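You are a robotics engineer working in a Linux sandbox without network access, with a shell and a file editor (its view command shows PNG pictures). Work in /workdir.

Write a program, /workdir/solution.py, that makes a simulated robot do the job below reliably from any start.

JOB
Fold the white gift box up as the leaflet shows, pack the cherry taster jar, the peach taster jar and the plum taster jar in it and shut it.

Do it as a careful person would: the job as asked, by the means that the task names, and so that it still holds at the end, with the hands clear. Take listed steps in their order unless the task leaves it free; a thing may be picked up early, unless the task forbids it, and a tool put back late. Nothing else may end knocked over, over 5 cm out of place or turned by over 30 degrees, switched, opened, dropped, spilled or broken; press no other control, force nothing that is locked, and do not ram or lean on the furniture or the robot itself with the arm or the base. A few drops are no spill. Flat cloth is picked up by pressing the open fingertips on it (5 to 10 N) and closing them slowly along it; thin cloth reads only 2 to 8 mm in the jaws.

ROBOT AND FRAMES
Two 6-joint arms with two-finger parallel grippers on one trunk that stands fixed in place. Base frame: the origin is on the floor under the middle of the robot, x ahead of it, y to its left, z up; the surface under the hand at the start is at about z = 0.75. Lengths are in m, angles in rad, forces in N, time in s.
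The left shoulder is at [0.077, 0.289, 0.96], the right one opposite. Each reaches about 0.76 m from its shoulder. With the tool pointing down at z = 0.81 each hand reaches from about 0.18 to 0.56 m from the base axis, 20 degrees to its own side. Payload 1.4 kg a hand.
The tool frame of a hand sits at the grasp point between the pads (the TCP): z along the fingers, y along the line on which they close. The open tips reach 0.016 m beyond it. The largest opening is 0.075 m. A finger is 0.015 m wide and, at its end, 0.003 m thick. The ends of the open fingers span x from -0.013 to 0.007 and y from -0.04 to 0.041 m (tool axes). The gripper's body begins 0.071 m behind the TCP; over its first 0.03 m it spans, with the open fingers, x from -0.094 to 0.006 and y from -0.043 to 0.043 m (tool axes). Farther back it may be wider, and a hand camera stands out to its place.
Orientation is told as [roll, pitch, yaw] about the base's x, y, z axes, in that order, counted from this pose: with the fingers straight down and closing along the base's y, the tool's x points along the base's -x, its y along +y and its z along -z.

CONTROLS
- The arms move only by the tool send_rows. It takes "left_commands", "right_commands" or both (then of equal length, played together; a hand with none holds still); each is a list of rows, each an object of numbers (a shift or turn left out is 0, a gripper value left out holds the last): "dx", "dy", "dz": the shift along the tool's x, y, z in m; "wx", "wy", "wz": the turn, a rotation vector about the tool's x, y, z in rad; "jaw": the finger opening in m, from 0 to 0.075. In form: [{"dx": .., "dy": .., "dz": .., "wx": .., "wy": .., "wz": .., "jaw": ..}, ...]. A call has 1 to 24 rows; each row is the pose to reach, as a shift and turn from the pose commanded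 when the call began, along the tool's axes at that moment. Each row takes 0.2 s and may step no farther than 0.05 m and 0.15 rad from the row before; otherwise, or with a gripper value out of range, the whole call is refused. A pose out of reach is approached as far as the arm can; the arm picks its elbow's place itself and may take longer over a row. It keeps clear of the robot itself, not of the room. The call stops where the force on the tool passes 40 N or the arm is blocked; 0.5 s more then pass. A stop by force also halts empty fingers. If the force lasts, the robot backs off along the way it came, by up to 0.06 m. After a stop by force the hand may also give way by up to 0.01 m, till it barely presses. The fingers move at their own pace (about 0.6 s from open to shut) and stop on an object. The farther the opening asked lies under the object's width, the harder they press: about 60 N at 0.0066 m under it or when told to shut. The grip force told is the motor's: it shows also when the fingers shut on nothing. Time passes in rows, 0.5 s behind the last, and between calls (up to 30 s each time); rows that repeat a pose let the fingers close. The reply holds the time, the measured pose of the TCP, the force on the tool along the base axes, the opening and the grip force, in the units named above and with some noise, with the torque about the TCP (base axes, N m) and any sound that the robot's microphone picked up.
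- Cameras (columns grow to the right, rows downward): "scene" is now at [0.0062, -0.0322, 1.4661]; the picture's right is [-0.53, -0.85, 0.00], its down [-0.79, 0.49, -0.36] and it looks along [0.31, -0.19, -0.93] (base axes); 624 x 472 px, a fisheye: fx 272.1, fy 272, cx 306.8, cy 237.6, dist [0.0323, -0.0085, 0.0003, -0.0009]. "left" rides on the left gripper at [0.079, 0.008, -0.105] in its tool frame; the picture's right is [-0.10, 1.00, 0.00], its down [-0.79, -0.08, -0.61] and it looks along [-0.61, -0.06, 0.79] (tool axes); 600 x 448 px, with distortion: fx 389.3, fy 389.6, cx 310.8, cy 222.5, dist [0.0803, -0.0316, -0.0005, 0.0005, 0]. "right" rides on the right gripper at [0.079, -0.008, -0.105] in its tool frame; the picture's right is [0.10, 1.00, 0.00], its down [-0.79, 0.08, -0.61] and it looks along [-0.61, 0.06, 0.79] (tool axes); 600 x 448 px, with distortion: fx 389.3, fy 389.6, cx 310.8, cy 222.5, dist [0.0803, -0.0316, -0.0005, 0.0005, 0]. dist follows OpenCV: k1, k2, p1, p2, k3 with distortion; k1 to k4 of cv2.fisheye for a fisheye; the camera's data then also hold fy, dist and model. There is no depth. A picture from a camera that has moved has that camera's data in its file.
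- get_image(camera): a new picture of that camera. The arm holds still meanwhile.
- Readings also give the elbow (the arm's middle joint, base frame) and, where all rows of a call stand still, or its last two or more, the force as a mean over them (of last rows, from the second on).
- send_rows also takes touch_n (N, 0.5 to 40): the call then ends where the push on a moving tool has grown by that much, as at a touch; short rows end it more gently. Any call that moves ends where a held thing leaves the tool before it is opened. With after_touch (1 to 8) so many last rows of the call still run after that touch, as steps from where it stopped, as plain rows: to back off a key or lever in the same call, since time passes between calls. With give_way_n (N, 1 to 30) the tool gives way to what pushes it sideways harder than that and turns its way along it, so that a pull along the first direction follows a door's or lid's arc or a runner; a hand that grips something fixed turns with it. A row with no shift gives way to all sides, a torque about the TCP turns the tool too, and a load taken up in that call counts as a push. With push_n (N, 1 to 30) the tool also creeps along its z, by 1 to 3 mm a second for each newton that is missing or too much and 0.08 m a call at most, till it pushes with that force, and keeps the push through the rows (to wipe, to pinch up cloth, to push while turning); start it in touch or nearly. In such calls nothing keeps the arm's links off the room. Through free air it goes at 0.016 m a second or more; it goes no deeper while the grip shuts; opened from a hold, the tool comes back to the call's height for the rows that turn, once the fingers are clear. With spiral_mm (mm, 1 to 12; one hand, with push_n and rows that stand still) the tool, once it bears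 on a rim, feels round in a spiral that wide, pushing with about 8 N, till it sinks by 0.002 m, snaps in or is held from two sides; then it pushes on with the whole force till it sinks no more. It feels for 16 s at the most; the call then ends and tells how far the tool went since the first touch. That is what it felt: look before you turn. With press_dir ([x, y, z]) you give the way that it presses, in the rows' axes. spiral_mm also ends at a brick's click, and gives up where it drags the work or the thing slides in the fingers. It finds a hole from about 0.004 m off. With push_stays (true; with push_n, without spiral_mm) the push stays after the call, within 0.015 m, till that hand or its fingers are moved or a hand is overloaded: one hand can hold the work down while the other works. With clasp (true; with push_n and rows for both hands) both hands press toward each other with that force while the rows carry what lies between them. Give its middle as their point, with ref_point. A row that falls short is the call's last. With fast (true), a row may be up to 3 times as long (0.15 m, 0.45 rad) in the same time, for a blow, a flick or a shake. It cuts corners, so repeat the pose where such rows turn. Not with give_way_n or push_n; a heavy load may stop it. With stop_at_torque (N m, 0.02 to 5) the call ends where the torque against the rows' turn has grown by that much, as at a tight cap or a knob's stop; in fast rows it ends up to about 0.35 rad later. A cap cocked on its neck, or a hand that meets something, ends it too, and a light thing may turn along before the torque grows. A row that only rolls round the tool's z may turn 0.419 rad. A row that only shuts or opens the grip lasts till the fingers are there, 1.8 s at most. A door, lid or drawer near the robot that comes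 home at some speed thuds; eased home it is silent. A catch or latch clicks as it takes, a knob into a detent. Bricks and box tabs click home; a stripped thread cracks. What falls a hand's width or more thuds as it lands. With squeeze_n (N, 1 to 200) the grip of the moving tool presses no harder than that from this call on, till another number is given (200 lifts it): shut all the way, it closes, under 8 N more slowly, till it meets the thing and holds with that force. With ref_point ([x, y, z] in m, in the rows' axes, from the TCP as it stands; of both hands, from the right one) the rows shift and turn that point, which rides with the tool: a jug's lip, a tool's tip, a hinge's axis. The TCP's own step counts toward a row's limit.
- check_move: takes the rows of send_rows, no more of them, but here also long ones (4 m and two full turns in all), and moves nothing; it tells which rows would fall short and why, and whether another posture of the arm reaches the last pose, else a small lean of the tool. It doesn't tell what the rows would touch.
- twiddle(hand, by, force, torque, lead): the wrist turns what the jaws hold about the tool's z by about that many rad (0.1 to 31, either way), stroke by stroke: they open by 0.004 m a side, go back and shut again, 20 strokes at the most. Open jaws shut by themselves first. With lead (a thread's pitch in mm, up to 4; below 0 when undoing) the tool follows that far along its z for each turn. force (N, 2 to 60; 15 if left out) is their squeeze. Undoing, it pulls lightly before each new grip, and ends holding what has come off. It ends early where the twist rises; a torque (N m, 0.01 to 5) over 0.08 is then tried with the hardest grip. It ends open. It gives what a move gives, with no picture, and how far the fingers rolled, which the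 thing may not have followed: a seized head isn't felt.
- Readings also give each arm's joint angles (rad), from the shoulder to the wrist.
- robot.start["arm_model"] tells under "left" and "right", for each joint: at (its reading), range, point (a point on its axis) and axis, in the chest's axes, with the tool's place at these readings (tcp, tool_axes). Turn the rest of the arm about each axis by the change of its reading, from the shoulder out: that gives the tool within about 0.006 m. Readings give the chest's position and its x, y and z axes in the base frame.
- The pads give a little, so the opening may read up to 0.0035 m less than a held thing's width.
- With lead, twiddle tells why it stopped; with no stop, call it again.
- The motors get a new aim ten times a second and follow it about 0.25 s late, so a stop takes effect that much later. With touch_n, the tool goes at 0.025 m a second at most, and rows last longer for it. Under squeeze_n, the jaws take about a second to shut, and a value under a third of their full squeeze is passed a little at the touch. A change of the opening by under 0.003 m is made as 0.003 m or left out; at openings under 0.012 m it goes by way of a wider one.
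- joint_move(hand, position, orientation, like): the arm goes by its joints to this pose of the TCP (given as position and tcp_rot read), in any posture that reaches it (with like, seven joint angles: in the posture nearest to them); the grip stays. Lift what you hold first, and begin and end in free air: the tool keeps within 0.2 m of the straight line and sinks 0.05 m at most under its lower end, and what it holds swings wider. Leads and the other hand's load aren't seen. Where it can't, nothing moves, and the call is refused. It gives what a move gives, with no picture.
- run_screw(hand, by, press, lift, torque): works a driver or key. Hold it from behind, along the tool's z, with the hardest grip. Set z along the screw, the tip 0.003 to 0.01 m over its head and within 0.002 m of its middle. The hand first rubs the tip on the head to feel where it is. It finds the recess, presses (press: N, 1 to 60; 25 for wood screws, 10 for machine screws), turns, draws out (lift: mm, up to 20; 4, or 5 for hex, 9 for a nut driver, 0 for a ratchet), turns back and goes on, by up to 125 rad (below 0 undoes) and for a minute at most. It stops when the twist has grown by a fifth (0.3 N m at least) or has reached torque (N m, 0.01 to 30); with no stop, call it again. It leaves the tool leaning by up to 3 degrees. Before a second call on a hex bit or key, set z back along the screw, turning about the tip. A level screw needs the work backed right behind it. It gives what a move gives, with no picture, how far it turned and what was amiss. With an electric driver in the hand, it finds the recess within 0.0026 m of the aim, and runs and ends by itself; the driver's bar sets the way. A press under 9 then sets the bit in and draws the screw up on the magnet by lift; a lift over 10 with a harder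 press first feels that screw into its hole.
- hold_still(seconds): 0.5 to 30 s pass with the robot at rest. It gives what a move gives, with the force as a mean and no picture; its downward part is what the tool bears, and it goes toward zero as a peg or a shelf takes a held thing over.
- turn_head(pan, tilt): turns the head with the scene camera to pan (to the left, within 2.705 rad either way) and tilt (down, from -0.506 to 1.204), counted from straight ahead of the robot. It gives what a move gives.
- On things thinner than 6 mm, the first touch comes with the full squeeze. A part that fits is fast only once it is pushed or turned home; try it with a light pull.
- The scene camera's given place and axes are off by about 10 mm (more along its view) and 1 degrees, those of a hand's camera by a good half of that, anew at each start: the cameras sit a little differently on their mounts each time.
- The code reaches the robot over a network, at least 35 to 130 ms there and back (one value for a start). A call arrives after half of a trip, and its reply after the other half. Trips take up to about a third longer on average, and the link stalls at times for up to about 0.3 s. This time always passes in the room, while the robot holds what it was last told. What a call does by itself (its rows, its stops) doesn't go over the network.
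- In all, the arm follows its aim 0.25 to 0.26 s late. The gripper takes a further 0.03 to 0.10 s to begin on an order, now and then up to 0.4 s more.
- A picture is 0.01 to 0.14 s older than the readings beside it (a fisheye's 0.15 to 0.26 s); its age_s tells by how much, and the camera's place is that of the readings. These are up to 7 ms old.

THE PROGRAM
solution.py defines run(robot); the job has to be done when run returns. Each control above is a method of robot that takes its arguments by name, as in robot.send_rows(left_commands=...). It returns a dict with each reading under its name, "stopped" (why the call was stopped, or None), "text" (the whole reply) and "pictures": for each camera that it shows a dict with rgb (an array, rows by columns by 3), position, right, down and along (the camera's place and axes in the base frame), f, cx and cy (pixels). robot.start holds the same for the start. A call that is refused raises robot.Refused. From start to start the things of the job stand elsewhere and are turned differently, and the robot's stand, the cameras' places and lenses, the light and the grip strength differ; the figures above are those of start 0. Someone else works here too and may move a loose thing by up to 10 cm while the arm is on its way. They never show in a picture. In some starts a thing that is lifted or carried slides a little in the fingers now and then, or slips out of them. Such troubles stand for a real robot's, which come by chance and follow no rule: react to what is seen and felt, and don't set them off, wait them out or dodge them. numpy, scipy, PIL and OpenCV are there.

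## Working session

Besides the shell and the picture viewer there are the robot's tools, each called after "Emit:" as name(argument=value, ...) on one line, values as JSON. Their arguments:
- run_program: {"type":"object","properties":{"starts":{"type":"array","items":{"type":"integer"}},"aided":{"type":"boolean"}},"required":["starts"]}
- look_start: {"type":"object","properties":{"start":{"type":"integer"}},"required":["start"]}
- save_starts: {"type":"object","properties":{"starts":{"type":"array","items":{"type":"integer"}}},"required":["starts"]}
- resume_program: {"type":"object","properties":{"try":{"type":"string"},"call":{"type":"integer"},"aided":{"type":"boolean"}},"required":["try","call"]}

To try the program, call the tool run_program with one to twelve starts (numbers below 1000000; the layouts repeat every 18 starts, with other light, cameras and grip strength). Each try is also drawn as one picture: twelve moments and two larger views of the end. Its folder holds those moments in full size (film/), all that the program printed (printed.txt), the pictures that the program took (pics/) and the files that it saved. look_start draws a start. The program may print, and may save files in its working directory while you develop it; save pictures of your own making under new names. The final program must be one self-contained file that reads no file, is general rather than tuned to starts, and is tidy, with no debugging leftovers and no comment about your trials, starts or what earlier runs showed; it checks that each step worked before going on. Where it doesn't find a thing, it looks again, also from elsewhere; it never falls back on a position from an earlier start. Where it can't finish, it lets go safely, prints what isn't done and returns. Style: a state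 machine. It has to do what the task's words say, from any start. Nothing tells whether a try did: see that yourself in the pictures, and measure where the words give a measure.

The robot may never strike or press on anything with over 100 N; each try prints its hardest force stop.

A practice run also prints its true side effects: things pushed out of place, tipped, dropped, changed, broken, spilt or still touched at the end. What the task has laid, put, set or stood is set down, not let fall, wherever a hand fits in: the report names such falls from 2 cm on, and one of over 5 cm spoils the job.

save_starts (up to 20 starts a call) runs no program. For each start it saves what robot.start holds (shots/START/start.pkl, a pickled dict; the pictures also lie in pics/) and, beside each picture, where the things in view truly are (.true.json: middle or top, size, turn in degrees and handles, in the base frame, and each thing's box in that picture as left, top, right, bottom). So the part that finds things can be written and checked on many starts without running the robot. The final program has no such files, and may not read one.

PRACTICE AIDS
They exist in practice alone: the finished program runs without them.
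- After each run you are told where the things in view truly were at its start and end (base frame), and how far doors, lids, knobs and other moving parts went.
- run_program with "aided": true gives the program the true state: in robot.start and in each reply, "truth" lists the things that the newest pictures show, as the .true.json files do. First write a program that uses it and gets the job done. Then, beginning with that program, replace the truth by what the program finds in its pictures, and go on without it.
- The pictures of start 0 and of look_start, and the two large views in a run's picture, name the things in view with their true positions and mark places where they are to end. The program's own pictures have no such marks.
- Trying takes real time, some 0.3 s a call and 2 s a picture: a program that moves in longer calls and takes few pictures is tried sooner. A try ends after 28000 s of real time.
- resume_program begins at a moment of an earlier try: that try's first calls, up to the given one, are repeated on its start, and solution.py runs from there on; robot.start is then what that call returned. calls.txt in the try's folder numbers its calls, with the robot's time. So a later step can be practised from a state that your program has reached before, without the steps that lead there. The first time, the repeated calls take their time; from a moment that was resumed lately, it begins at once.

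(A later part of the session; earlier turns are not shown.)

View /workdir/view/a.png

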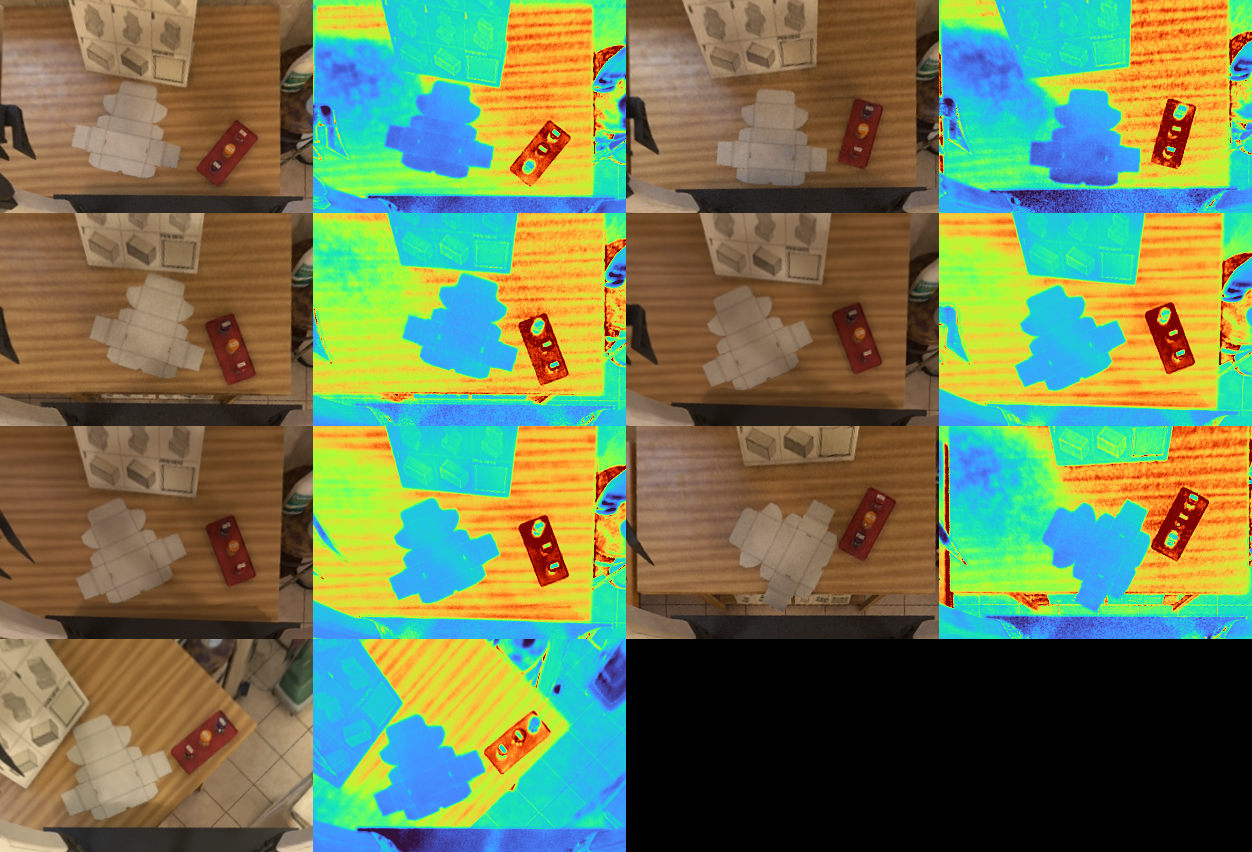

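```bash
cd /workdir && ls -la . src exp tools && cat mk.sh && wc -l src/* && cat src/kin.py src/cam.py src/geo.py
```

```text
.:
total 100
drwxr-xr-x 12 agent agent  4096 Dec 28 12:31 .
drwxr-xr-x 22 root  root   4096 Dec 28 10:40 ..
drwxr-xr-x  2 agent agent  4096 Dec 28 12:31 __pycache__
drwxr-xr-x  2 agent agent  4096 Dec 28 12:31 exp
-rwxr-xr-x  1 agent agent    50 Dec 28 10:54 last.sh
-rwxr-xr-x  1 agent agent   186 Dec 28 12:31 mk.sh
drwxr-xr-x  3 agent agent  4096 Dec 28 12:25 old
drwxr-xr-x  2 agent agent  4096 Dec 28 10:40 pics
drwxr-xr-x 28 agent agent  4096 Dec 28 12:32 runs
drwxr-xr-x 20 agent agent  4096 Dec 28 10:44 shots
-rw-r--r--  1 agent agent 44157 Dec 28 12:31 solution.py
drwxr-xr-x  2 agent agent  4096 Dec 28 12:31 src
drwxr-xr-x  3 agent agent  4096 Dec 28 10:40 start0
drwxr-xr-x  2 agent agent  4096 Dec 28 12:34 tools
drwxr-xr-x  2 agent agent  4096 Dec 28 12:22 view

exp:
total 60
drwxr-xr-x  2 agent agent 4096 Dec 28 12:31 .
drwxr-xr-x 12 agent agent 4096 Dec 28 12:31 ..
-rw-r--r--  1 agent agent 1345 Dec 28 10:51 e1.py
-rw-r--r--  1 agent agent 2343 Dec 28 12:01 e10.py
-rw-r--r--  1 agent agent 1557 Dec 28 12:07 e11.py
-rw-r--r--  1 agent agent 2530 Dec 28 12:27 e12.py
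-rw-r--r--  1 agent agent  728 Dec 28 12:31 e13.py
-rw-r--r--  1 agent agent 2066 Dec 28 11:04 e2.py
-rw-r--r--  1 agent agent 1882 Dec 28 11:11 e3.py
-rw-r--r--  1 agent agent 2358 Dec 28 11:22 e4.py
-rw-r--r--  1 agent agent 2548 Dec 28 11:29 e5.py
-rw-r--r--  1 agent agent 2022 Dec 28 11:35 e6.py
-rw-r--r--  1 agent agent 3150 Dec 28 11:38 e7.py
-rw-r--r--  1 agent agent 2380 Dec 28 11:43 e8.py
-rw-r--r--  1 agent agent 3204 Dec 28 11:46 e9.py

src:
total 72
drwxr-xr-x  2 agent agent 4096 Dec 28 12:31 .
drwxr-xr-x 12 agent agent 4096 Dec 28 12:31 ..
-rw-r--r--  1 agent agent 3816 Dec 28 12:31 cal.py
-rw-r--r--  1 agent agent 2532 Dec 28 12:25 cam.py
-rw-r--r--  1 agent agent 2343 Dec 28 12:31 cell.py
-rw-r--r--  1 agent agent 2231 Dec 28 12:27 dbg.py
-rw-r--r--  1 agent agent 5057 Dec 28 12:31 geo.py
-rw-r--r--  1 agent agent 8907 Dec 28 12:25 kin.py
-rw-r--r--  1 agent agent 7628 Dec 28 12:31 plan.py
-rw-r--r--  1 agent agent 3152 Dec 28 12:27 rig.py
-rw-r--r--  1 agent agent 4193 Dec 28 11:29 rig0.py
-rw-r--r--  1 agent agent 7763 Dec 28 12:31 track.py

tools:
total 76
drwxr-xr-x  2 agent agent 4096 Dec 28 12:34 .
drwxr-xr-x 12 agent agent 4096 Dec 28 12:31 ..
-rw-r--r--  1 agent agent  878 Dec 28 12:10 cal1.py
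-rw-r--r--  1 agent agent  694 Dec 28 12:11 cal2.py
-rw-r--r--  1 agent agent 2056 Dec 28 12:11 cal3.py
-rw-r--r--  1 agent agent 1472 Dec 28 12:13 cal4.py
-rw-r--r--  1 agent agent 2192 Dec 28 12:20 cal5.py
-rw-r--r--  1 agent agent 2222 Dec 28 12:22 cal6.py
-rw-r--r--  1 agent agent 1779 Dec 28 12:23 cal7.py
-rw-r--r--  1 agent agent 1249 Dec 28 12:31 common.py
-rw-r--r--  1 agent agent 1328 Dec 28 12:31 fake.py
-rw-r--r--  1 agent agent 1054 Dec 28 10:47 montage.py
-rw-r--r--  1 agent agent 3931 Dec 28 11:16 outline.py
-rw-r--r--  1 agent agent  649 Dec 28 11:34 plan_view.py
-rw-r--r--  1 agent agent 1048 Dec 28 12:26 t1.py
-rw-r--r--  1 agent agent 1093 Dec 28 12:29 t2.py
-rw-r--r--  1 agent agent 1332 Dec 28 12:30 t3.py
-rw-r--r--  1 agent agent  679 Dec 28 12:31 t4.py
-rw-r--r--  1 agent agent  555 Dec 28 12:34 t5.py
#!/bin/bash
cd /workdir; cat src/kin.py src/cam.py src/geo.py src/track.py src/plan.py src/rig.py src/cal.py src/cell.py src/dbg.py "$@" > solution.py; python3 -m py_compile solution.py
   77 src/cal.py
   58 src/cam.py
   59 src/cell.py
   51 src/dbg.py
  110 src/geo.py
  227 src/kin.py
  154 src/plan.py
   63 src/rig.py
  120 src/rig0.py
  156 src/track.py
 1075 total
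import numpy as np
import cv2
from scipy.optimize import least_squares
from scipy.spatial.transform import Rotation

MM = 0.001
DEG = np.pi / 180
TABLE = 0.75
DOWN = np.diag([-1.0, 1.0, -1.0])
EX, EY, EZ = np.eye(3)
RANDOM = np.random.default_rng(0)


# ---------------------------------------------------------------- poses (single or stacked)

def norm(v):
    return np.linalg.norm(v, axis=-1)


def unit(v):
    return np.asarray(v, float) / (norm(v)[..., None] + 1e-12)


def vec(*parts):
    return np.stack(np.broadcast_arrays(*parts), -1).astype(float)


def wrap(a):
    return (a + np.pi) % (2 * np.pi) - np.pi


def turn(v):
    """The rotation matrix of a rotation vector."""
    x, y, z = np.moveaxis(unit(v), -1, 0)
    K = vec(0, -z, y, z, 0, -x, -y, x, 0).reshape(x.shape + (3, 3))
    a = norm(v)[..., None, None]
    return np.eye(3) + np.sin(a) * K + (1 - np.cos(a)) * (K @ K)


def rotvec(R):
    return Rotation.from_matrix(R).as_rotvec()


def pose(R, p):
    T = np.zeros(np.broadcast_shapes(np.shape(R)[:-2], np.shape(p)[:-1]) + (4, 4))
    T[..., :3, :3], T[..., :3, 3], T[..., 3, 3] = R, p, 1
    return T


def rotate(T, v):
    return (T[..., :3, :3] @ np.asarray(v, float)[..., None])[..., 0]


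def inv(T):
    R = np.swapaxes(T[..., :3, :3], -1, -2)
    return pose(R, -rotate(R, T[..., :3, 3]))


def apply(T, pts):
    """Carry one point, or rows of points, by a pose."""
    if np.ndim(pts) == 1:
        return rotate(T, pts) + T[..., :3, 3]
    return pts @ np.swapaxes(T[..., :3, :3], -1, -2) + T[..., None, :3, 3]


def shifted(T, d):
    return pose(T[..., :3, :3], T[..., :3, 3] + d)


def nudged(T, d):
    """A pose turned about its own origin by d[:3] and shifted by d[3:], both in the base's axes."""
    return pose(turn(d[:3]) @ T[:3, :3], T[:3, 3] + d[3:])


def difference(A, B):
    """The nudge that takes B to A."""
    return np.r_[rotvec(A[:3, :3] @ B[:3, :3].T), A[:3, 3] - B[:3, 3]]


def on_table(x, y, yaw):
    return pose(turn(vec(0, 0, yaw)), vec(x, y, TABLE))


def heading(T):
    return np.arctan2(T[1, 0], T[0, 0])


# ---------------------------------------------------------------- arms

class Chain:
    """Kinematics of one arm: a yaw joint, three pitch joints, a side bend and a roll."""
    LIVE = [0, 1, 3, 4, 5, 6]

    def __init__(self, start, side):
        m = start["arm_model"][side]
        chest = pose(np.array(start["chest axes"]).T, start["chest position"])
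        self.at = np.array(m["at"])[self.LIVE]
        self.lo, self.hi = np.array(m["range"])[self.LIVE].T
        self.point = P = apply(chest, np.array(m["point"])[self.LIVE])
        self.axis = unit(rotate(chest, np.array(m["axis"])[self.LIVE]))
        self.tool = chest @ pose(Rotation.from_matrix(np.array(m["tool_axes"]).T).as_matrix(), m["tcp"])
        wrist = P[5] + self.axis[5] * ((P[4] - P[5]) @ self.axis[5])
        self.wrist = apply(inv(self.tool), wrist)
        self.shoulder = norm(P[1, :2] - P[0, :2]), P[1, 2]
        self.links = norm(P[2] - P[1]), norm(P[3] - P[2]), norm(wrist - P[3])
        self.zero = self.angles(self.tool)[0]
        self.sign = np.sign(np.diag(self.angles(self.forward(self.at + 0.02 * np.eye(6))[0])[0] - self.zero))

    def forward(self, q):
        """The tool's pose, and a point and the direction of each joint's axis."""
        turns = turn(self.axis * (q - self.at)[..., None])
        T, points, axes = pose(np.eye(3), np.zeros(q.shape[:-1] + (3,))), [], []
        for i, point in enumerate(self.point):
            points.append(apply(T, point))
            axes.append(rotate(T, self.axis[i]))
            T = T @ pose(turns[..., i, :, :], point - turns[..., i, :, :] @ point)
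        return T @ self.tool, np.stack(points, -2), np.stack(axes, -2)

    def angles(self, T):
        """Geometric joint angles for tool poses, and the length of reach left over."""
        R, W = T[..., :3, :3], apply(T, self.wrist)
        dx, dy = W[..., 0] - self.point[0, 0], W[..., 1] - self.point[0, 1]
        yaw = np.arctan2(dy, dx)
        c, s = np.cos(yaw)[..., None], np.sin(yaw)[..., None]
        out, side = R[..., 0, :] * c + R[..., 1, :] * s, R[..., 1, :] * c - R[..., 0, :] * s
        dip = np.arctan2(-R[..., 2, 2], out[..., 2])
        upper, fore, hand = self.links
        r = np.hypot(dx, dy) - hand * np.cos(dip) - self.shoulder[0]
        z = W[..., 2] + hand * np.sin(dip) - self.shoulder[1]
        span, aim = np.hypot(r, z), np.arctan2(-z, r)
        first = aim - np.arccos(np.clip((upper ** 2 + span ** 2 - fore ** 2) / (2 * upper * span), -1, 1))
        second = aim + np.arccos(np.clip((fore ** 2 + span ** 2 - upper ** 2) / (2 * fore * span), -1, 1))
        u = -out * np.sin(dip)[..., None] - R[..., 2, :] * np.cos(dip)[..., None]
        bend, roll = np.arcsin(np.clip(side[..., 2], -1, 1)), np.arctan2(u[..., 1], u[..., 0])
        return vec(yaw, first, second - first, dip - second, bend, roll), upper + fore - span

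    def inverse(self, T):
        """Joint angles for tool poses, and the length of reach left over."""
        g, spare = self.angles(T)
        middle = (self.lo + self.hi) / 2
        return middle + wrap(self.at + self.sign * (g - self.zero) - middle), spare


TIP = np.array([0, 0, 16 * MM])
WIDE = 75 * MM
STIFFNESS = np.array([80.0, 80, 80, 10, 10, 10])


class Arm:
    """One arm: its readings, and how its true pose differs from them."""
    # Joint offsets (6), sag of the four loaded joints (4), lean (2) and shift (3) of the base, camera mount (6).
    USUAL = np.r_[np.zeros(6), 0.0012, 0.001, 0.008, 0.01, 0, -0.019, np.zeros(9)]
    SPREAD = np.r_[0.008, 0.01, 0.01, 0.06, 0.04, 0.04, 0.0007, 0.0007, 0.004, 0.004,
                   0.006, 0.006, 0.02, 0.012, 0.012, 0.012, 0.012, 0.012, 0.004, 0.004, 0.006]

    def __init__(self, start, side):
        self.side, self.chain = side, Chain(start, side)
        self.error = self.USUAL.copy()
        self.read(start)
        self.aim, self.jaw = self.reading, self.gap
        self.nominal_mount = inv(self.reading) @ View(start["pictures"][side]).T
        self.load = None

    def read(self, reply):
        s = self.side
        self.reading = pose(Rotation.from_euler("xyz", reply[s + "_tcp_rot"]).as_matrix() @ DOWN, reply[s + "_position"])
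        self.gap, self.grip = reply[s + "_finger_gap"], reply[s + "_finger_force"]

    def base(self):
        R, foot = turn(np.r_[self.error[10:12], 0]), self.chain.point[0]
        return pose(R, foot - R @ foot + self.error[12:15])

    def bend(self, q):
        """True joint angles less their readings."""
        T, P, axes = self.chain.forward(q)
        masses = [(1.2, (P[..., 1, :] + P[..., 2, :]) / 2, 2), (1.0, (P[..., 2, :] + P[..., 3, :]) / 2, 3),
                  (0.5, P[..., 4, :], 4), (1.2, apply(T, [-0.038, 0, -0.115]), 5)]
        weight = sum((np.cross(c[..., None, :] - P, -9.81 * m * EZ) * axes).sum(-1) * (np.arange(6) < n) for m, c, n in masses)
        return self.error[:6] + weight * np.r_[0, self.error[6:10], 0]

    def true_joints(self, reading):
        q = self.chain.inverse(reading)[0]
        return q + self.bend(q)

    def tool_at(self, q):
        return self.base() @ self.chain.forward(q)[0]

    @property
    def q(self):
        return self.true_joints(self.reading)

    @property
    def tool(self):
        return self.tool_at(self.q)

    @property
    def mount(self):
        return self.nominal_mount @ pose(turn(self.error[15:18]), self.error[18:])

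    def camera(self, read):
        """The true pose of the hand's camera, from the pose that comes with a picture."""
        return self.tool_at(self.true_joints(read @ inv(self.nominal_mount))) @ self.mount

    def solve(self, T):
        """True joint angles for true tool poses, and their least distance from a limit (below 0: out of reach)."""
        q, spare = self.chain.inverse(inv(self.base()) @ T)
        return q, np.minimum(self.leeway(q), 10 * spare - 0.05)

    def leeway(self, q):
        offset = self.error[:6]
        return np.minimum(q - self.chain.lo - np.maximum(offset, 0), self.chain.hi + np.minimum(offset, 0) - q).min(-1)

    def levers(self, q):
        """How each joint moves the fingertips."""
        T, points, axes = self.chain.forward(q)
        return np.cross(axes, apply(T, TIP)[..., None, :] - points)

    def give(self, q, force):
        """How far the soft joints trail their aims while the fingertips exert a force."""
        return (self.levers(q) * np.asarray(force)[..., None, :]).sum(-1) / STIFFNESS

    def push(self):
        """The force that the fingertips exert, from how far the joints trail their aims."""
        q = self.chain.inverse(self.reading)[0]
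        trust = 1 / np.array([0.6, 0.8, 0.6, 0.1, 0.1, 0.1])
        torque = STIFFNESS * (self.chain.inverse(self.aim)[0] - q)
        return np.linalg.lstsq(self.levers(q) * trust[:, None], torque * trust, rcond=None)[0]


# ---------------------------------------------------------------- cameras

class View:
    """A picture with its camera model."""

    def __init__(self, pic):
        self.rgb = pic["rgb"]
        R = np.array([pic["right"], pic["down"], pic["along"]], float).T
        self.T = pose(Rotation.from_matrix(R).as_matrix(), pic["position"])
        self.f = np.array([pic["f"], pic.get("fy", pic["f"])], float)
        self.c = np.array([pic["cx"], pic["cy"]], float)
        self.k = np.r_[pic.get("dist", []), np.zeros(5)][:5]
        self.fisheye = pic.get("model") == "fisheye"
        self.size = np.array(self.rgb.shape[1::-1])

    def pixels(self, P):
        """Pixels of points given in the camera's own frame."""
        k = self.k
        if self.fisheye:
            r = np.hypot(P[..., 0], P[..., 1]) + 1e-12
            a = np.arctan2(r, P[..., 2])
            s = a * a
            xy = P[..., :2] * (a * (1 + s * (k[0] + s * (k[1] + s * (k[2] + s * k[3])))) / r)[..., None]
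        else:
            xy = P[..., :2] / np.maximum(P[..., 2:], 1e-3)
            x, y = xy[..., 0], xy[..., 1]
            s = np.minimum(x * x + y * y, 1.5)
            g = 1 + s * (k[0] + s * (k[1] + s * k[4]))
            xy = np.stack([x * g + 2 * k[2] * x * y + k[3] * (s + 2 * x * x),
                           y * g + k[2] * (s + 2 * y * y) + 2 * k[3] * x * y], -1)
        return xy * self.f + self.c

    def project(self, pts, T=None):
        return self.pixels(apply(inv(self.T if T is None else T), pts))

    def rays(self, px):
        """Unit rays through pixels, in the camera's own frame."""
        px = np.asarray(px, float).reshape(-1, 1, 2)
        K = np.array([[self.f[0], 0, self.c[0]], [0, self.f[1], self.c[1]], [0, 0, 1]])
        if self.fisheye:
            xy = cv2.fisheye.undistortPoints(px, K, self.k[:4].copy())
        else:
            xy = cv2.undistortPoints(px, K, self.k)
        d = np.c_[xy.reshape(-1, 2), np.ones(len(px))]
        return d / np.linalg.norm(d, axis=1, keepdims=True)

    def on_level(self, px, z, T=None):
        """Where the rays through pixels meet the level z."""
        T = self.T if T is None else T
        d = self.rays(px) @ T[:3, :3].T
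        return T[:3, 3] + d * ((z - T[2, 3]) / d[:, 2])[:, None]

    def sample(self, pts, img=None, T=None):
        """The picture's values at a 2-d array of points."""
        px = self.project(pts, T).astype(np.float32)
        return cv2.remap(self.rgb if img is None else img, px[..., 0], px[..., 1], cv2.INTER_LINEAR)


# ---------------------------------------------------------------- the box

CARD = 3 * MM


class Panel:
    """One panel of the flat blank: its outline, and the crease that joins it to its parent."""

    def __init__(self, name, parent, pivot, out, outline, creases):
        self.name, self.parent = name, parent
        self.pivot = np.r_[np.array(pivot) * MM, CARD / 2]
        self.out = np.r_[out, 0.0]
        self.axis = np.cross(self.out, EZ)
        self.outline = np.array(outline, float) * MM
        self.creases = creases
        hull = cv2.convexHull(self.outline.astype(np.float32))[:, 0]
        along = np.roll(hull, -1, 0) - hull
        self.normals = unit(np.c_[along[:, 1], -along[:, 0]]).astype(np.float32)
        self.offsets = (self.normals * hull).sum(1)

    def beyond(self, pts):
        """How far points (3 by n) of the flat frame lie outside the outline."""
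        return (self.normals @ pts[:2] - self.offsets[:, None]).max(0)


def make_panels():
    """The mailer's blank; x runs along the front wall, y toward the lid, sizes in millimetres."""
    def both(half):
        return half + [(-x, y) for x, y in half[::-1]]

    def flip(outline, sx, sy=1):
        return [(sx * x, sy * y) for x, y in outline]

    ear = [(90.5, 54.3), (133, 54.3), (137.2, 58.5), (137.2, 94.4), (112.3, 108.7), (90.5, 110.3)]
    wing = [(82.5, 114.5), (90, 116), (99, 119.5), (108, 125.3), (117, 133.5), (125, 143.5), (133.7, 156.5),
            (133.7, 186.8), (82.5, 205)]
    inner = [(160.8, -48.7), (219.8, -45.7), (219.8, -9), (222.8, -9), (222.8, 9), (219.8, 9), (219.8, 45.7), (160.8, 48.7)]
    notch = [(90.5, -51.5), (90.5, -112.4), (10.5, -112.4), (7.4, -105), (0.1, -101.9)]
    tuck = [(77.4, 211.4), (77.4, 245.5), (74.6, 256), (66.9, 263.7), (56.4, 266.5)]
    panels = [Panel("floor", None, (0, 0), (1, 0), both([(93.3, -51.5), (93.3, 51.5)]), (0, 1, 2, 3)),
              Panel("front", "floor", (0, -51.5), (0, -1), both(notch), (0, 8, 9)),
              Panel("back", "floor", (0, 51.5), (0, 1), both([(90.5, 51.5), (90.5, 112.4)]), (0, 1, 2, 3)),
              Panel("lid", "back", (0, 112.4), (0, 1), both([(82.5, 112.4), (82.5, 211.4)]), (0, 1, 2, 3)),
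              Panel("tuck", "lid", (0, 211.4), (0, 1), both(tuck), (9,))]
    for s in (1, -1):
        out = (s, 0)
        panels += [
            Panel(("front ear", s), "front", (89.6 * s, 0), out, flip(ear, s, -1), (5,)),
            Panel(("back ear", s), "back", (89.6 * s, 0), out, flip(ear, s), (5,)),
            Panel(("wing", s), "lid", (81.6 * s, 0), out, flip(wing, s), (8,)),
            Panel(("outer", s), "floor", (93.3 * s, 0), out,
                  flip([(93.3, -52.8), (154.3, -52.8), (154.3, 52.8), (93.3, 52.8)], s), (1, 3)),
            Panel(("top", s), ("outer", s), (154.3 * s, 0), out,
                  flip([(154.3, -49), (160.8, -49), (160.8, 49), (154.3, 49)], s), (1, 3)),
            Panel(("inner", s), ("top", s), (160.8 * s, 0), out, flip(inner, s), (7,))]
    return panels


PANELS = make_panels()
INDEX = {p.name: i for i, p in enumerate(PANELS)}
CREASE_AXES = np.array([p.axis for p in PANELS])


class Box:
    """The pose of the box's floor, the angle of every crease, and where these carry each panel."""

    def __init__(self, T, angles=None):
        self.T = T
        self.angles = np.zeros(len(PANELS)) if angles is None else np.array(angles, float)
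        frames = [T]
        for p, R in zip(PANELS[1:], turn(CREASE_AXES * self.angles[:, None])[1:]):
            frames.append(frames[INDEX[p.parent]] @ pose(R, p.pivot - R @ p.pivot))
        self.frames = np.array(frames)

    def __getitem__(self, name):
        return self.angles[INDEX[name]] / DEG

    def folded(self, changes):
        angles = self.angles.copy()
        for name, degrees in changes.items():
            angles[INDEX[name]] = degrees * DEG
        return Box(self.T, angles)

    def at(self, T):
        return Box(T, self.angles)

    def spot(self, name, x, y, z):
        """Where a point of a panel is, given in millimetres on the flat blank; z is 0 on its outer face."""
        return rotate(self.frames[INDEX[name]], vec(x, y, z) * MM) + self.frames[INDEX[name], :3, 3]

    def corners(self):
        return [apply(F, np.c_[p.outline, np.zeros(len(p.outline))]) for p, F in zip(PANELS, self.frames)]

    def seat(self):
        """The box's place on the table."""
        return on_table(*self.T[:2, 3], heading(self.T))

    def local(self):
        return self.at(inv(self.seat()) @ self.T)

    def distance(self, pts):
        """For a box in its seat's frame: how far points (3 by n) are from the table and from every raised panel."""
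        nearest = pts[2] - CARD / 2
        for p, F, corners in zip(PANELS, inv(self.frames).astype(np.float32), self.corners()):
            if corners[:, 2].max() > CARD:
                flat = F[:3, :3] @ pts + F[:3, 3:]
                nearest = np.minimum(nearest, np.sqrt(np.maximum(p.beyond(flat), 0) ** 2 + (flat[2] - CARD / 2) ** 2))
        return nearest - CARD / 2
```

```bash
cd /workdir && cat src/track.py src/plan.py
```

```text
# ---------------------------------------------------------------- following the box in pictures

def edge_samples(step=5 * MM):
    """Points along the panels' outlines: panel, place, outward normal and whether the edge is cut."""
    rows = []
    for k, p in enumerate(PANELS):
        corners = p.outline
        sense = np.sign(cv2.contourArea(corners.astype(np.float32), True))
        for i, (a, b) in enumerate(zip(corners, np.roll(corners, -1, 0))):
            length = np.linalg.norm(b - a)
            n = int(length / step + 0.2)
            for t in (np.arange(n) + 0.5) / max(n, 1):
                rows.append((k, *(a + t * (b - a)), *(sense * np.array([b[1] - a[1], a[0] - b[0]]) / length), i not in p.creases))
    rows = np.array(rows, float)
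    return rows[:, 0].astype(int), rows[:, 1:3], rows[:, 3:5], rows[:, 5] > 0


def lineage():
    """Which creases move which panel."""
    moves = np.zeros((len(PANELS), len(PANELS)), bool)
    for k, p in enumerate(PANELS[1:], 1):
        moves[k] = moves[INDEX[p.parent]]
        moves[k, k] = True
    return moves


EDGE_PANEL, EDGE_POINT, EDGE_NORMAL, EDGE_CUT = edge_samples()
MOVES = lineage()


def first_hit(frames, eye, pts):
    """For rays from the eye through points: the nearest panel met, and how far along (1 is at the point)."""
    nearest, which = np.full(len(pts), np.inf), np.full(len(pts), -1)
    for k, (p, F) in enumerate(zip(PANELS, frames)):
        origin, rays = (eye - F[:3, 3]) @ F[:3, :3], (pts - eye) @ F[:3, :3]
        level = CARD if origin[2] > CARD / 2 else 0.0
        t = (level - origin[2]) / np.where(abs(rays[:, 2]) < 1e-9, 1e-9, rays[:, 2])
        hit = (t > 0) & (t < nearest) & (p.beyond((origin + rays * t[:, None]).T) < 0)
        nearest[hit], which[hit] = t[hit], k
    return nearest, which


def visible_edges(box, view, T):
    """The edge points that a camera at T should show: panel, place, outward direction, and contrast class."""
    frames = box.frames
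    eye = T[:3, 3]
    R, p = frames[EDGE_PANEL, :3, :3], frames[EDGE_PANEL, :3, 3]
    height = ((eye - p) * R[:, :, 2]).sum(1) - CARD / 2
    X = np.einsum("nij,nj->ni", R, np.c_[EDGE_POINT, CARD * (height > 0)]) + p
    N = np.einsum("nij,nj->ni", R[:, :, :2], EDGE_NORMAL)
    to_eye = eye - X
    distance = np.linalg.norm(to_eye, axis=1)
    px = view.project(X, T)
    ok = (px > 4).all(1) & (px < view.size - 5).all(1) & (to_eye @ T[:3, 2] < -0.5 * distance * (not view.fisheye) - 0.02)
    ok[ok] = first_hit(frames, eye, X[ok] - N[ok] * 0.3 * MM)[0] > 1 - 2.5 * MM / distance[ok]
    k, X, N, cut, distance, height = EDGE_PANEL[ok], X[ok], N[ok], EDGE_CUT[ok], distance[ok], height[ok]
    facing = ((eye - X) * N).sum(1) / distance
    sideways = N + (X - eye) / distance[:, None] * facing[:, None]
    sideways /= np.linalg.norm(sideways, axis=1, keepdims=True) + 1e-9
    behind = first_hit(frames, eye, X + sideways * 2.5 * MM)[1]
    broad = abs(height) / distance > 0.15
    strong = broad & ((behind < 0) | (cut & (facing > 0.3)))
    return k[strong], X[strong], N[strong], np.cross(frames[k[strong], :3, 2], N[strong])


class Sight:
    """A picture made ready for finding the card's edges."""

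    def __init__(self, view, T, balls):
        self.view, self.T = view, T
        rgb = cv2.GaussianBlur(view.rgb.astype(np.float32), (0, 0), 0.7)
        self.pale = np.log(rgb[..., 2] + 12)
        self.hidden = np.zeros(self.pale.shape, np.float32)
        centres = apply(inv(T), balls[:, :3])
        ring = np.linspace(0, 2 * np.pi, 12, endpoint=False)
        for c, r in zip(centres, balls[:, 3] + 3 * MM):
            if c[2] > 0.3 * norm(c) and norm(c) > 1.2 * r:
                u = unit(np.cross(c, EX))
                rim = c + r * (np.outer(np.cos(ring), u) + np.outer(np.sin(ring), np.cross(unit(c), u)))
                cv2.fillConvexPoly(self.hidden, np.clip(view.pixels(rim), -2000, 2000).astype(np.int32), 1)

    def profiles(self, px, normals, offsets):
        """How much each place along the normals looks like the end of a white face."""
        at = (px[:, None] + normals[:, None] * offsets[:, None]).astype(np.float32)
        step = normals[:, None].astype(np.float32) * 0.8
        grab = lambda img, p: cv2.remap(img, p[..., 0], p[..., 1], cv2.INTER_LINEAR, borderMode=cv2.BORDER_REPLICATE)
        drop = grab(self.pale, at - step) - grab(self.pale, at + step)
        peak = (drop >= np.roll(drop, 1, 1)) & (drop > np.roll(drop, -1, 1))
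        peak[:, [0, -1]] = False
        return np.clip((drop - 0.05) / 0.15, 0, 1) * peak * (grab(self.hidden, at) < 0.5)


def skew_rows(G, X):
    """Rows of the Jacobian for a small turn about the origin and a shift."""
    return np.c_[np.cross(X, G), G]


def fit(box, sights, pose_sd, angle_sd, camera_sd, reach=(24, 12, 6, 3, 2)):
    """Fit the box and the cameras' poses to the edges in some pictures, each held to its prior by a spread."""
    n = len(PANELS)
    sd = np.r_[pose_sd, angle_sd, np.concatenate(camera_sd)] + 1e-7
    x = np.zeros(len(sd))

    def state(x):
        eyes = [nudged(sight.T, c) for sight, c in zip(sights, x[6 + n:].reshape(-1, 6))]
        return Box(nudged(box.T, x[:6]), box.angles + x[6:6 + n]), eyes

    for span in reach:
        now, eyes = state(x)
        frames = now.frames
        pivots = np.array([apply(F, p.pivot) for F, p in zip(frames, PANELS)])
        axes = np.array([F[:3, :3] @ p.axis for F, p in zip(frames, PANELS)])
        offsets = np.arange(-2 * span - 1, 2 * span + 1.1, 0.25 if span < 4 else 0.5)
        rows, votes, panels = [], [], []
        for i, (sight, T) in enumerate(zip(sights, eyes)):
            k, X, N, along = visible_edges(now, sight.view, T)
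            if not len(k):
                continue
            px = sight.view.project(X, T)
            D = np.stack([sight.view.project(X + e * 1e-4, T) - px for e in np.eye(3)], -1) / 1e-4
            tangent = np.einsum("nij,nj->ni", D, along)
            normals = np.c_[tangent[:, 1], -tangent[:, 0]] / (np.linalg.norm(tangent, axis=1, keepdims=True) + 1e-9)
            G = np.einsum("ni,nij->nj", normals, D)
            sign = np.sign((G * N).sum(1))[:, None]
            normals, G = normals * sign, G * sign
            J = np.zeros((len(k), len(x)))
            J[:, :6] = skew_rows(G, X - now.T[:3, 3])
            J[:, 6:6 + n] = (np.cross(axes[None], X[:, None] - pivots[None]) * G[:, None]).sum(2) * MOVES[k]
            J[:, 6 + n + 6 * i:12 + n + 6 * i] = -skew_rows(G, X - T[:3, 3])
            seen = sight.hidden[px[:, 1].astype(int), px[:, 0].astype(int)] < 0.5
            rows.append(J[seen] * sd)
            votes.append(sight.profiles(px, normals, offsets)[seen])
            panels.append(k[seen])
        if not rows:
            return None
        J, V, k = np.vstack(rows), np.vstack(votes), np.concatenate(panels)
        step = np.zeros(len(x))
        for width in span * np.array([1, 1, 0.8, 0.6, 0.5, 0.4, 0.4]):
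            w = V * np.exp(-0.5 * ((offsets - (J @ step)[:, None]) / width) ** 2)
            total = w.sum(1)
            weight = total / (total + 0.15) / (1.5 ** 2 + width ** 2)
            H = (J.T * weight) @ J + np.eye(len(x))
            step = np.linalg.solve(H, J.T @ (weight * (w @ offsets) / (total + 1e-9)) - x / sd)
        x = x + step * sd
    now, eyes = state(x)
    matched = total > 0.3
    return Fit(now, eyes, np.linalg.inv(H) * np.outer(sd, sd), np.bincount(k, minlength=n), np.bincount(k[matched], minlength=n))


class Fit:
    def __init__(self, box, cameras, cov, expected, found):
        self.box, self.cameras, self.cov, self.expected, self.found = box, cameras, cov, expected, found
        self.sd = np.sqrt(np.diag(cov))
        self.share = found.sum() / max(expected.sum(), 1)


# ---------------------------------------------------------------- room to move

FINGER = np.array([(-3.5, 13.5, 2), (3.5, 13.5, 2), (-10, 6, 2.5), (3.5, 6, 2.5), (-17, -3, 3), (-7, -3, 3), (3, -3, 3),
                   (-26, -13, 4), (-12, -13, 4), (2, -13, 4), (-37, -24, 6), (-18, -24, 6), (0, -24, 6),
                   (-55, -38, 8), (-37, -38, 8), (-19, -38, 8), (-2, -38, 8),
                   (-88, -54, 12), (-67, -52, 12), (-45, -54, 12), (-23, -54, 12), (-2, -54, 12)]) * MM
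BODY = np.array([(x, y, -76, 19) for x in (-80, -44, -8) for y in (-28, 0, 28)]
                + [(-44, 0, -110, 33), (-44, 0, -150, 34), (0, 0, -122, 9), (22, 0, -122, 9), (44, 0, -122, 9),
                   (84, 0, -112, 27)]) * MM


def hand_balls(jaw):
    """Balls (x, y, z, radius) that fill a hand, in its tool frame."""
    x, z, r = FINGER.T
    return np.vstack([np.c_[x, s * (jaw / 2 + r), z, r] for s in (1, -1)] + [BODY])


def link_balls(arm, q):
    """The tool's pose, and the centres and radii of balls that fill the arm from its foot to its wrist."""
    T, P, axes = arm.chain.forward(q)
    foot, shoulder, elbow, wrist, bend = np.moveaxis(P, -2, 0)[:5]
    back = np.cross(unit(wrist - elbow), axes[..., 2, :])
    balls = [(foot, 45)] + [(shoulder + t * (elbow - shoulder), 42) for t in (0, 0.25, 0.5, 0.75, 1)]
    balls += [(elbow + t * (wrist - elbow) + back * 50 * MM * (1 - t), 42) for t in (0, 0.25, 0.5, 0.75, 1)]
    balls += [(bend, 40), (bend + axes[..., 4, :] * 45 * MM, 38)]
    centres = apply(arm.base(), np.stack([c for c, _ in balls], -2))
    return arm.base() @ T, centres, np.array([r for _, r in balls]) * MM


def all_balls(arm):
    """The balls of an arm as it stands, in the base frame."""
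    T, centres, radii = link_balls(arm, arm.q)
    hand = hand_balls(arm.gap)
    return np.c_[np.vstack([apply(T, hand[:, :3]), centres]), np.r_[hand[:, 3], radii]]


class Slab:
    """An obstacle: an upright block."""

    def __init__(self, x, y, yaw, length, width, top):
        self.seat, self.half, self.top = on_table(x, y, yaw), np.array([length, width]) / 2, top

    def distance(self, pts):
        """How far points (3 by n) are from the block."""
        F = inv(self.seat).astype(np.float32)
        d = F[:3, :3] @ pts + F[:3, 3:]
        d[:2] = abs(d[:2]) - self.half[:, None]
        d[2] -= self.top
        return np.sqrt((np.maximum(d, 0) ** 2).sum(0)) + np.minimum(d.max(0), 0)


ROBOT_BODY = [Slab(0, 0, 0, 0.32, 0.84, 0.15), Slab(0, 0, 0, 0.12, 0.12, 0.8)]


def want(room):
    """The cost of being short of room; a room of 1 is the least that is comfortable."""
    return np.maximum(1.6 - room, 0) ** 2


class Posture:
    """Many postures of one arm at once, as balls."""

    def __init__(self, arm, q, jaw):
        T, links, radii = link_balls(arm, q)
        hand = hand_balls(jaw) if arm.load is None else np.vstack([hand_balls(jaw), arm.load])
        self.centres = np.concatenate([apply(T, hand[:, :3]), links], -2).astype(np.float32)
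        self.radii = np.r_[hand[:, 3], radii].astype(np.float32)
        self.outer = np.r_[:len(hand), len(self.radii) - 4:len(self.radii)]
        self.need = np.r_[np.clip(2 * MM + 0.08 * (TIP[2] - hand[:, 2]), 2 * MM, 12 * MM), [15 * MM] * 4].astype(np.float32)
        self.coarse = np.flatnonzero((self.radii > 7 * MM) | (self.radii < 2.2 * MM))

    def room(self, box, seat, obstacles):
        """For each ball of the hand and wrist, its clearance in units of what it needs."""
        centres, radii = self.centres[:, self.outer], self.radii[self.outer]
        columns = lambda pts: np.ascontiguousarray(pts.reshape(-1, 3).T, np.float32)
        room = (box.distance(columns(apply(inv(seat), centres))).reshape(len(centres), -1) - radii) / self.need
        pts = columns(centres)
        gap = np.min([slab.distance(pts) for slab in obstacles], 0).reshape(len(centres), -1) - radii
        return np.minimum(room, gap / (self.need + 6 * MM))

    def room_from(self, other):
        a, b = self.centres[:, self.coarse], other.centres[:, other.coarse]
        squares = (a * a).sum(2)[:, :, None] + (b * b).sum(2)[:, None] - 2 * a @ np.swapaxes(b, 1, 2)
        gap = np.sqrt(np.maximum(squares, 0)) - self.radii[self.coarse, None] - other.radii[other.coarse]
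        return gap.reshape(len(gap), -1).min(1) / (14 * MM)


def minimise(cost, x, lo, hi, rounds, keep=30, children=120):
    """Improve the rows of x by differential evolution; cost(x, bound) may skip rows that can't beat the bound."""
    c = cost(x, np.inf)
    for _ in range(rounds):
        best = np.argsort(c)[:keep]
        x, c = x[best], c[best]
        parent, a, b = x[RANDOM.integers(len(x), size=(3, children))]
        reach = RANDOM.uniform(0, 1, (children, 1))
        new = parent + 0.7 * reach * (a - b) * (RANDOM.random(a.shape) < 0.6)
        new = np.clip(new + 0.12 * reach ** 2 * (hi - lo) * RANDOM.normal(size=a.shape) * (RANDOM.random(a.shape) < 0.4), lo, hi)
        x, c = np.vstack([x, new]), np.r_[c, cost(new, c[-1])]
    return x[c.argmin()], c.min()


def route(arm, goal, jaw, other, box, obstacles):
    """Joint angles that lead an arm through free air to a goal, or None."""
    start, local, seat = arm.q, box.local(), box.seat()
    standing = Posture(other, other.q[None], other.gap)
    t = np.linspace(0, 1, 9)[1:, None]

    def judge(vias):
        stops = np.concatenate([np.tile(start, (len(vias), 1, 1)), vias.reshape(-1, 2, 6), np.tile(goal, (len(vias), 1, 1))], 1)
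        legs = np.diff(stops, axis=1)
        q = (stops[:, :-1, None] + t * legs[:, :, None]).reshape(-1, 6)
        posture = Posture(arm, q, jaw)
        room = np.c_[posture.room(local, seat, obstacles), posture.room_from(standing)].reshape(len(vias), 24, -1)
        gaps = norm(np.diff(posture.centres[:, 0].reshape(len(vias), 24, 3), axis=1))
        length = (legs ** 2 * [4, 4, 4, 1, 1, 0.5]).sum((1, 2)) ** 0.5
        return want(room[:, :-1] / 2.5).sum((1, 2)) + 3 * want(room).sum((1, 2)) + length + 300 * (gaps ** 2).sum(1), room.min((1, 2))

    lo, hi = np.tile(arm.chain.lo + 0.15, 2), np.tile(arm.chain.hi - 0.15, 2)
    straight = np.r_[(2 * start + goal) / 3, (start + 2 * goal) / 3]
    vias = straight
    for spread, rounds in ((0.25, 6), (0.6, 16)):
        if judge(vias[None])[1][0] > (3 if vias is straight else 1):
            break
        tries = np.clip(straight + spread * RANDOM.normal(size=(60, 12)), lo, hi)
        vias = minimise(lambda x, _: judge(x)[0], np.vstack([vias, tries]), lo, hi, rounds, 10, 30)[0]
    here = Posture(arm, start[None], jaw)
    least = min(0.3, here.room(local, seat, obstacles).min() - 0.3, here.room_from(standing)[0] - 0.3)
    return np.vstack([vias.reshape(2, 6), goal]) if judge(vias[None])[1][0] > least else None


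def tool_turn(lean_x, lean_y, roll):
    """A tool rolled about the vertical, its fingers then swung toward x and y by these angles."""
    return turn(vec(lean_y, -lean_x, 0)) @ turn(vec(0, 0, roll)) @ DOWN


def placed(R, p, point=TIP):
    """The tool pose that has a point of the tool at p."""
    return pose(R, p - rotate(R, point))


def backed(T, distance):
    return shifted(T, -np.asarray(distance)[..., None] * T[..., :3, 2])


GAZE = unit([-0.42, 0, 0.91])


def viewpoints(arm, target, distance, count):
    """Random reachable postures whose camera has the target in the clear part of its picture."""
    R = tool_turn(*RANDOM.uniform(-1.1, 1.1, (2, count)), RANDOM.uniform(-np.pi, np.pi, count))
    q, leeway = arm.solve(placed(R, target, arm.mount[:3, 3] + GAZE * RANDOM.uniform(*distance, (count, 1))))
    return q[leeway > 0.15]
```

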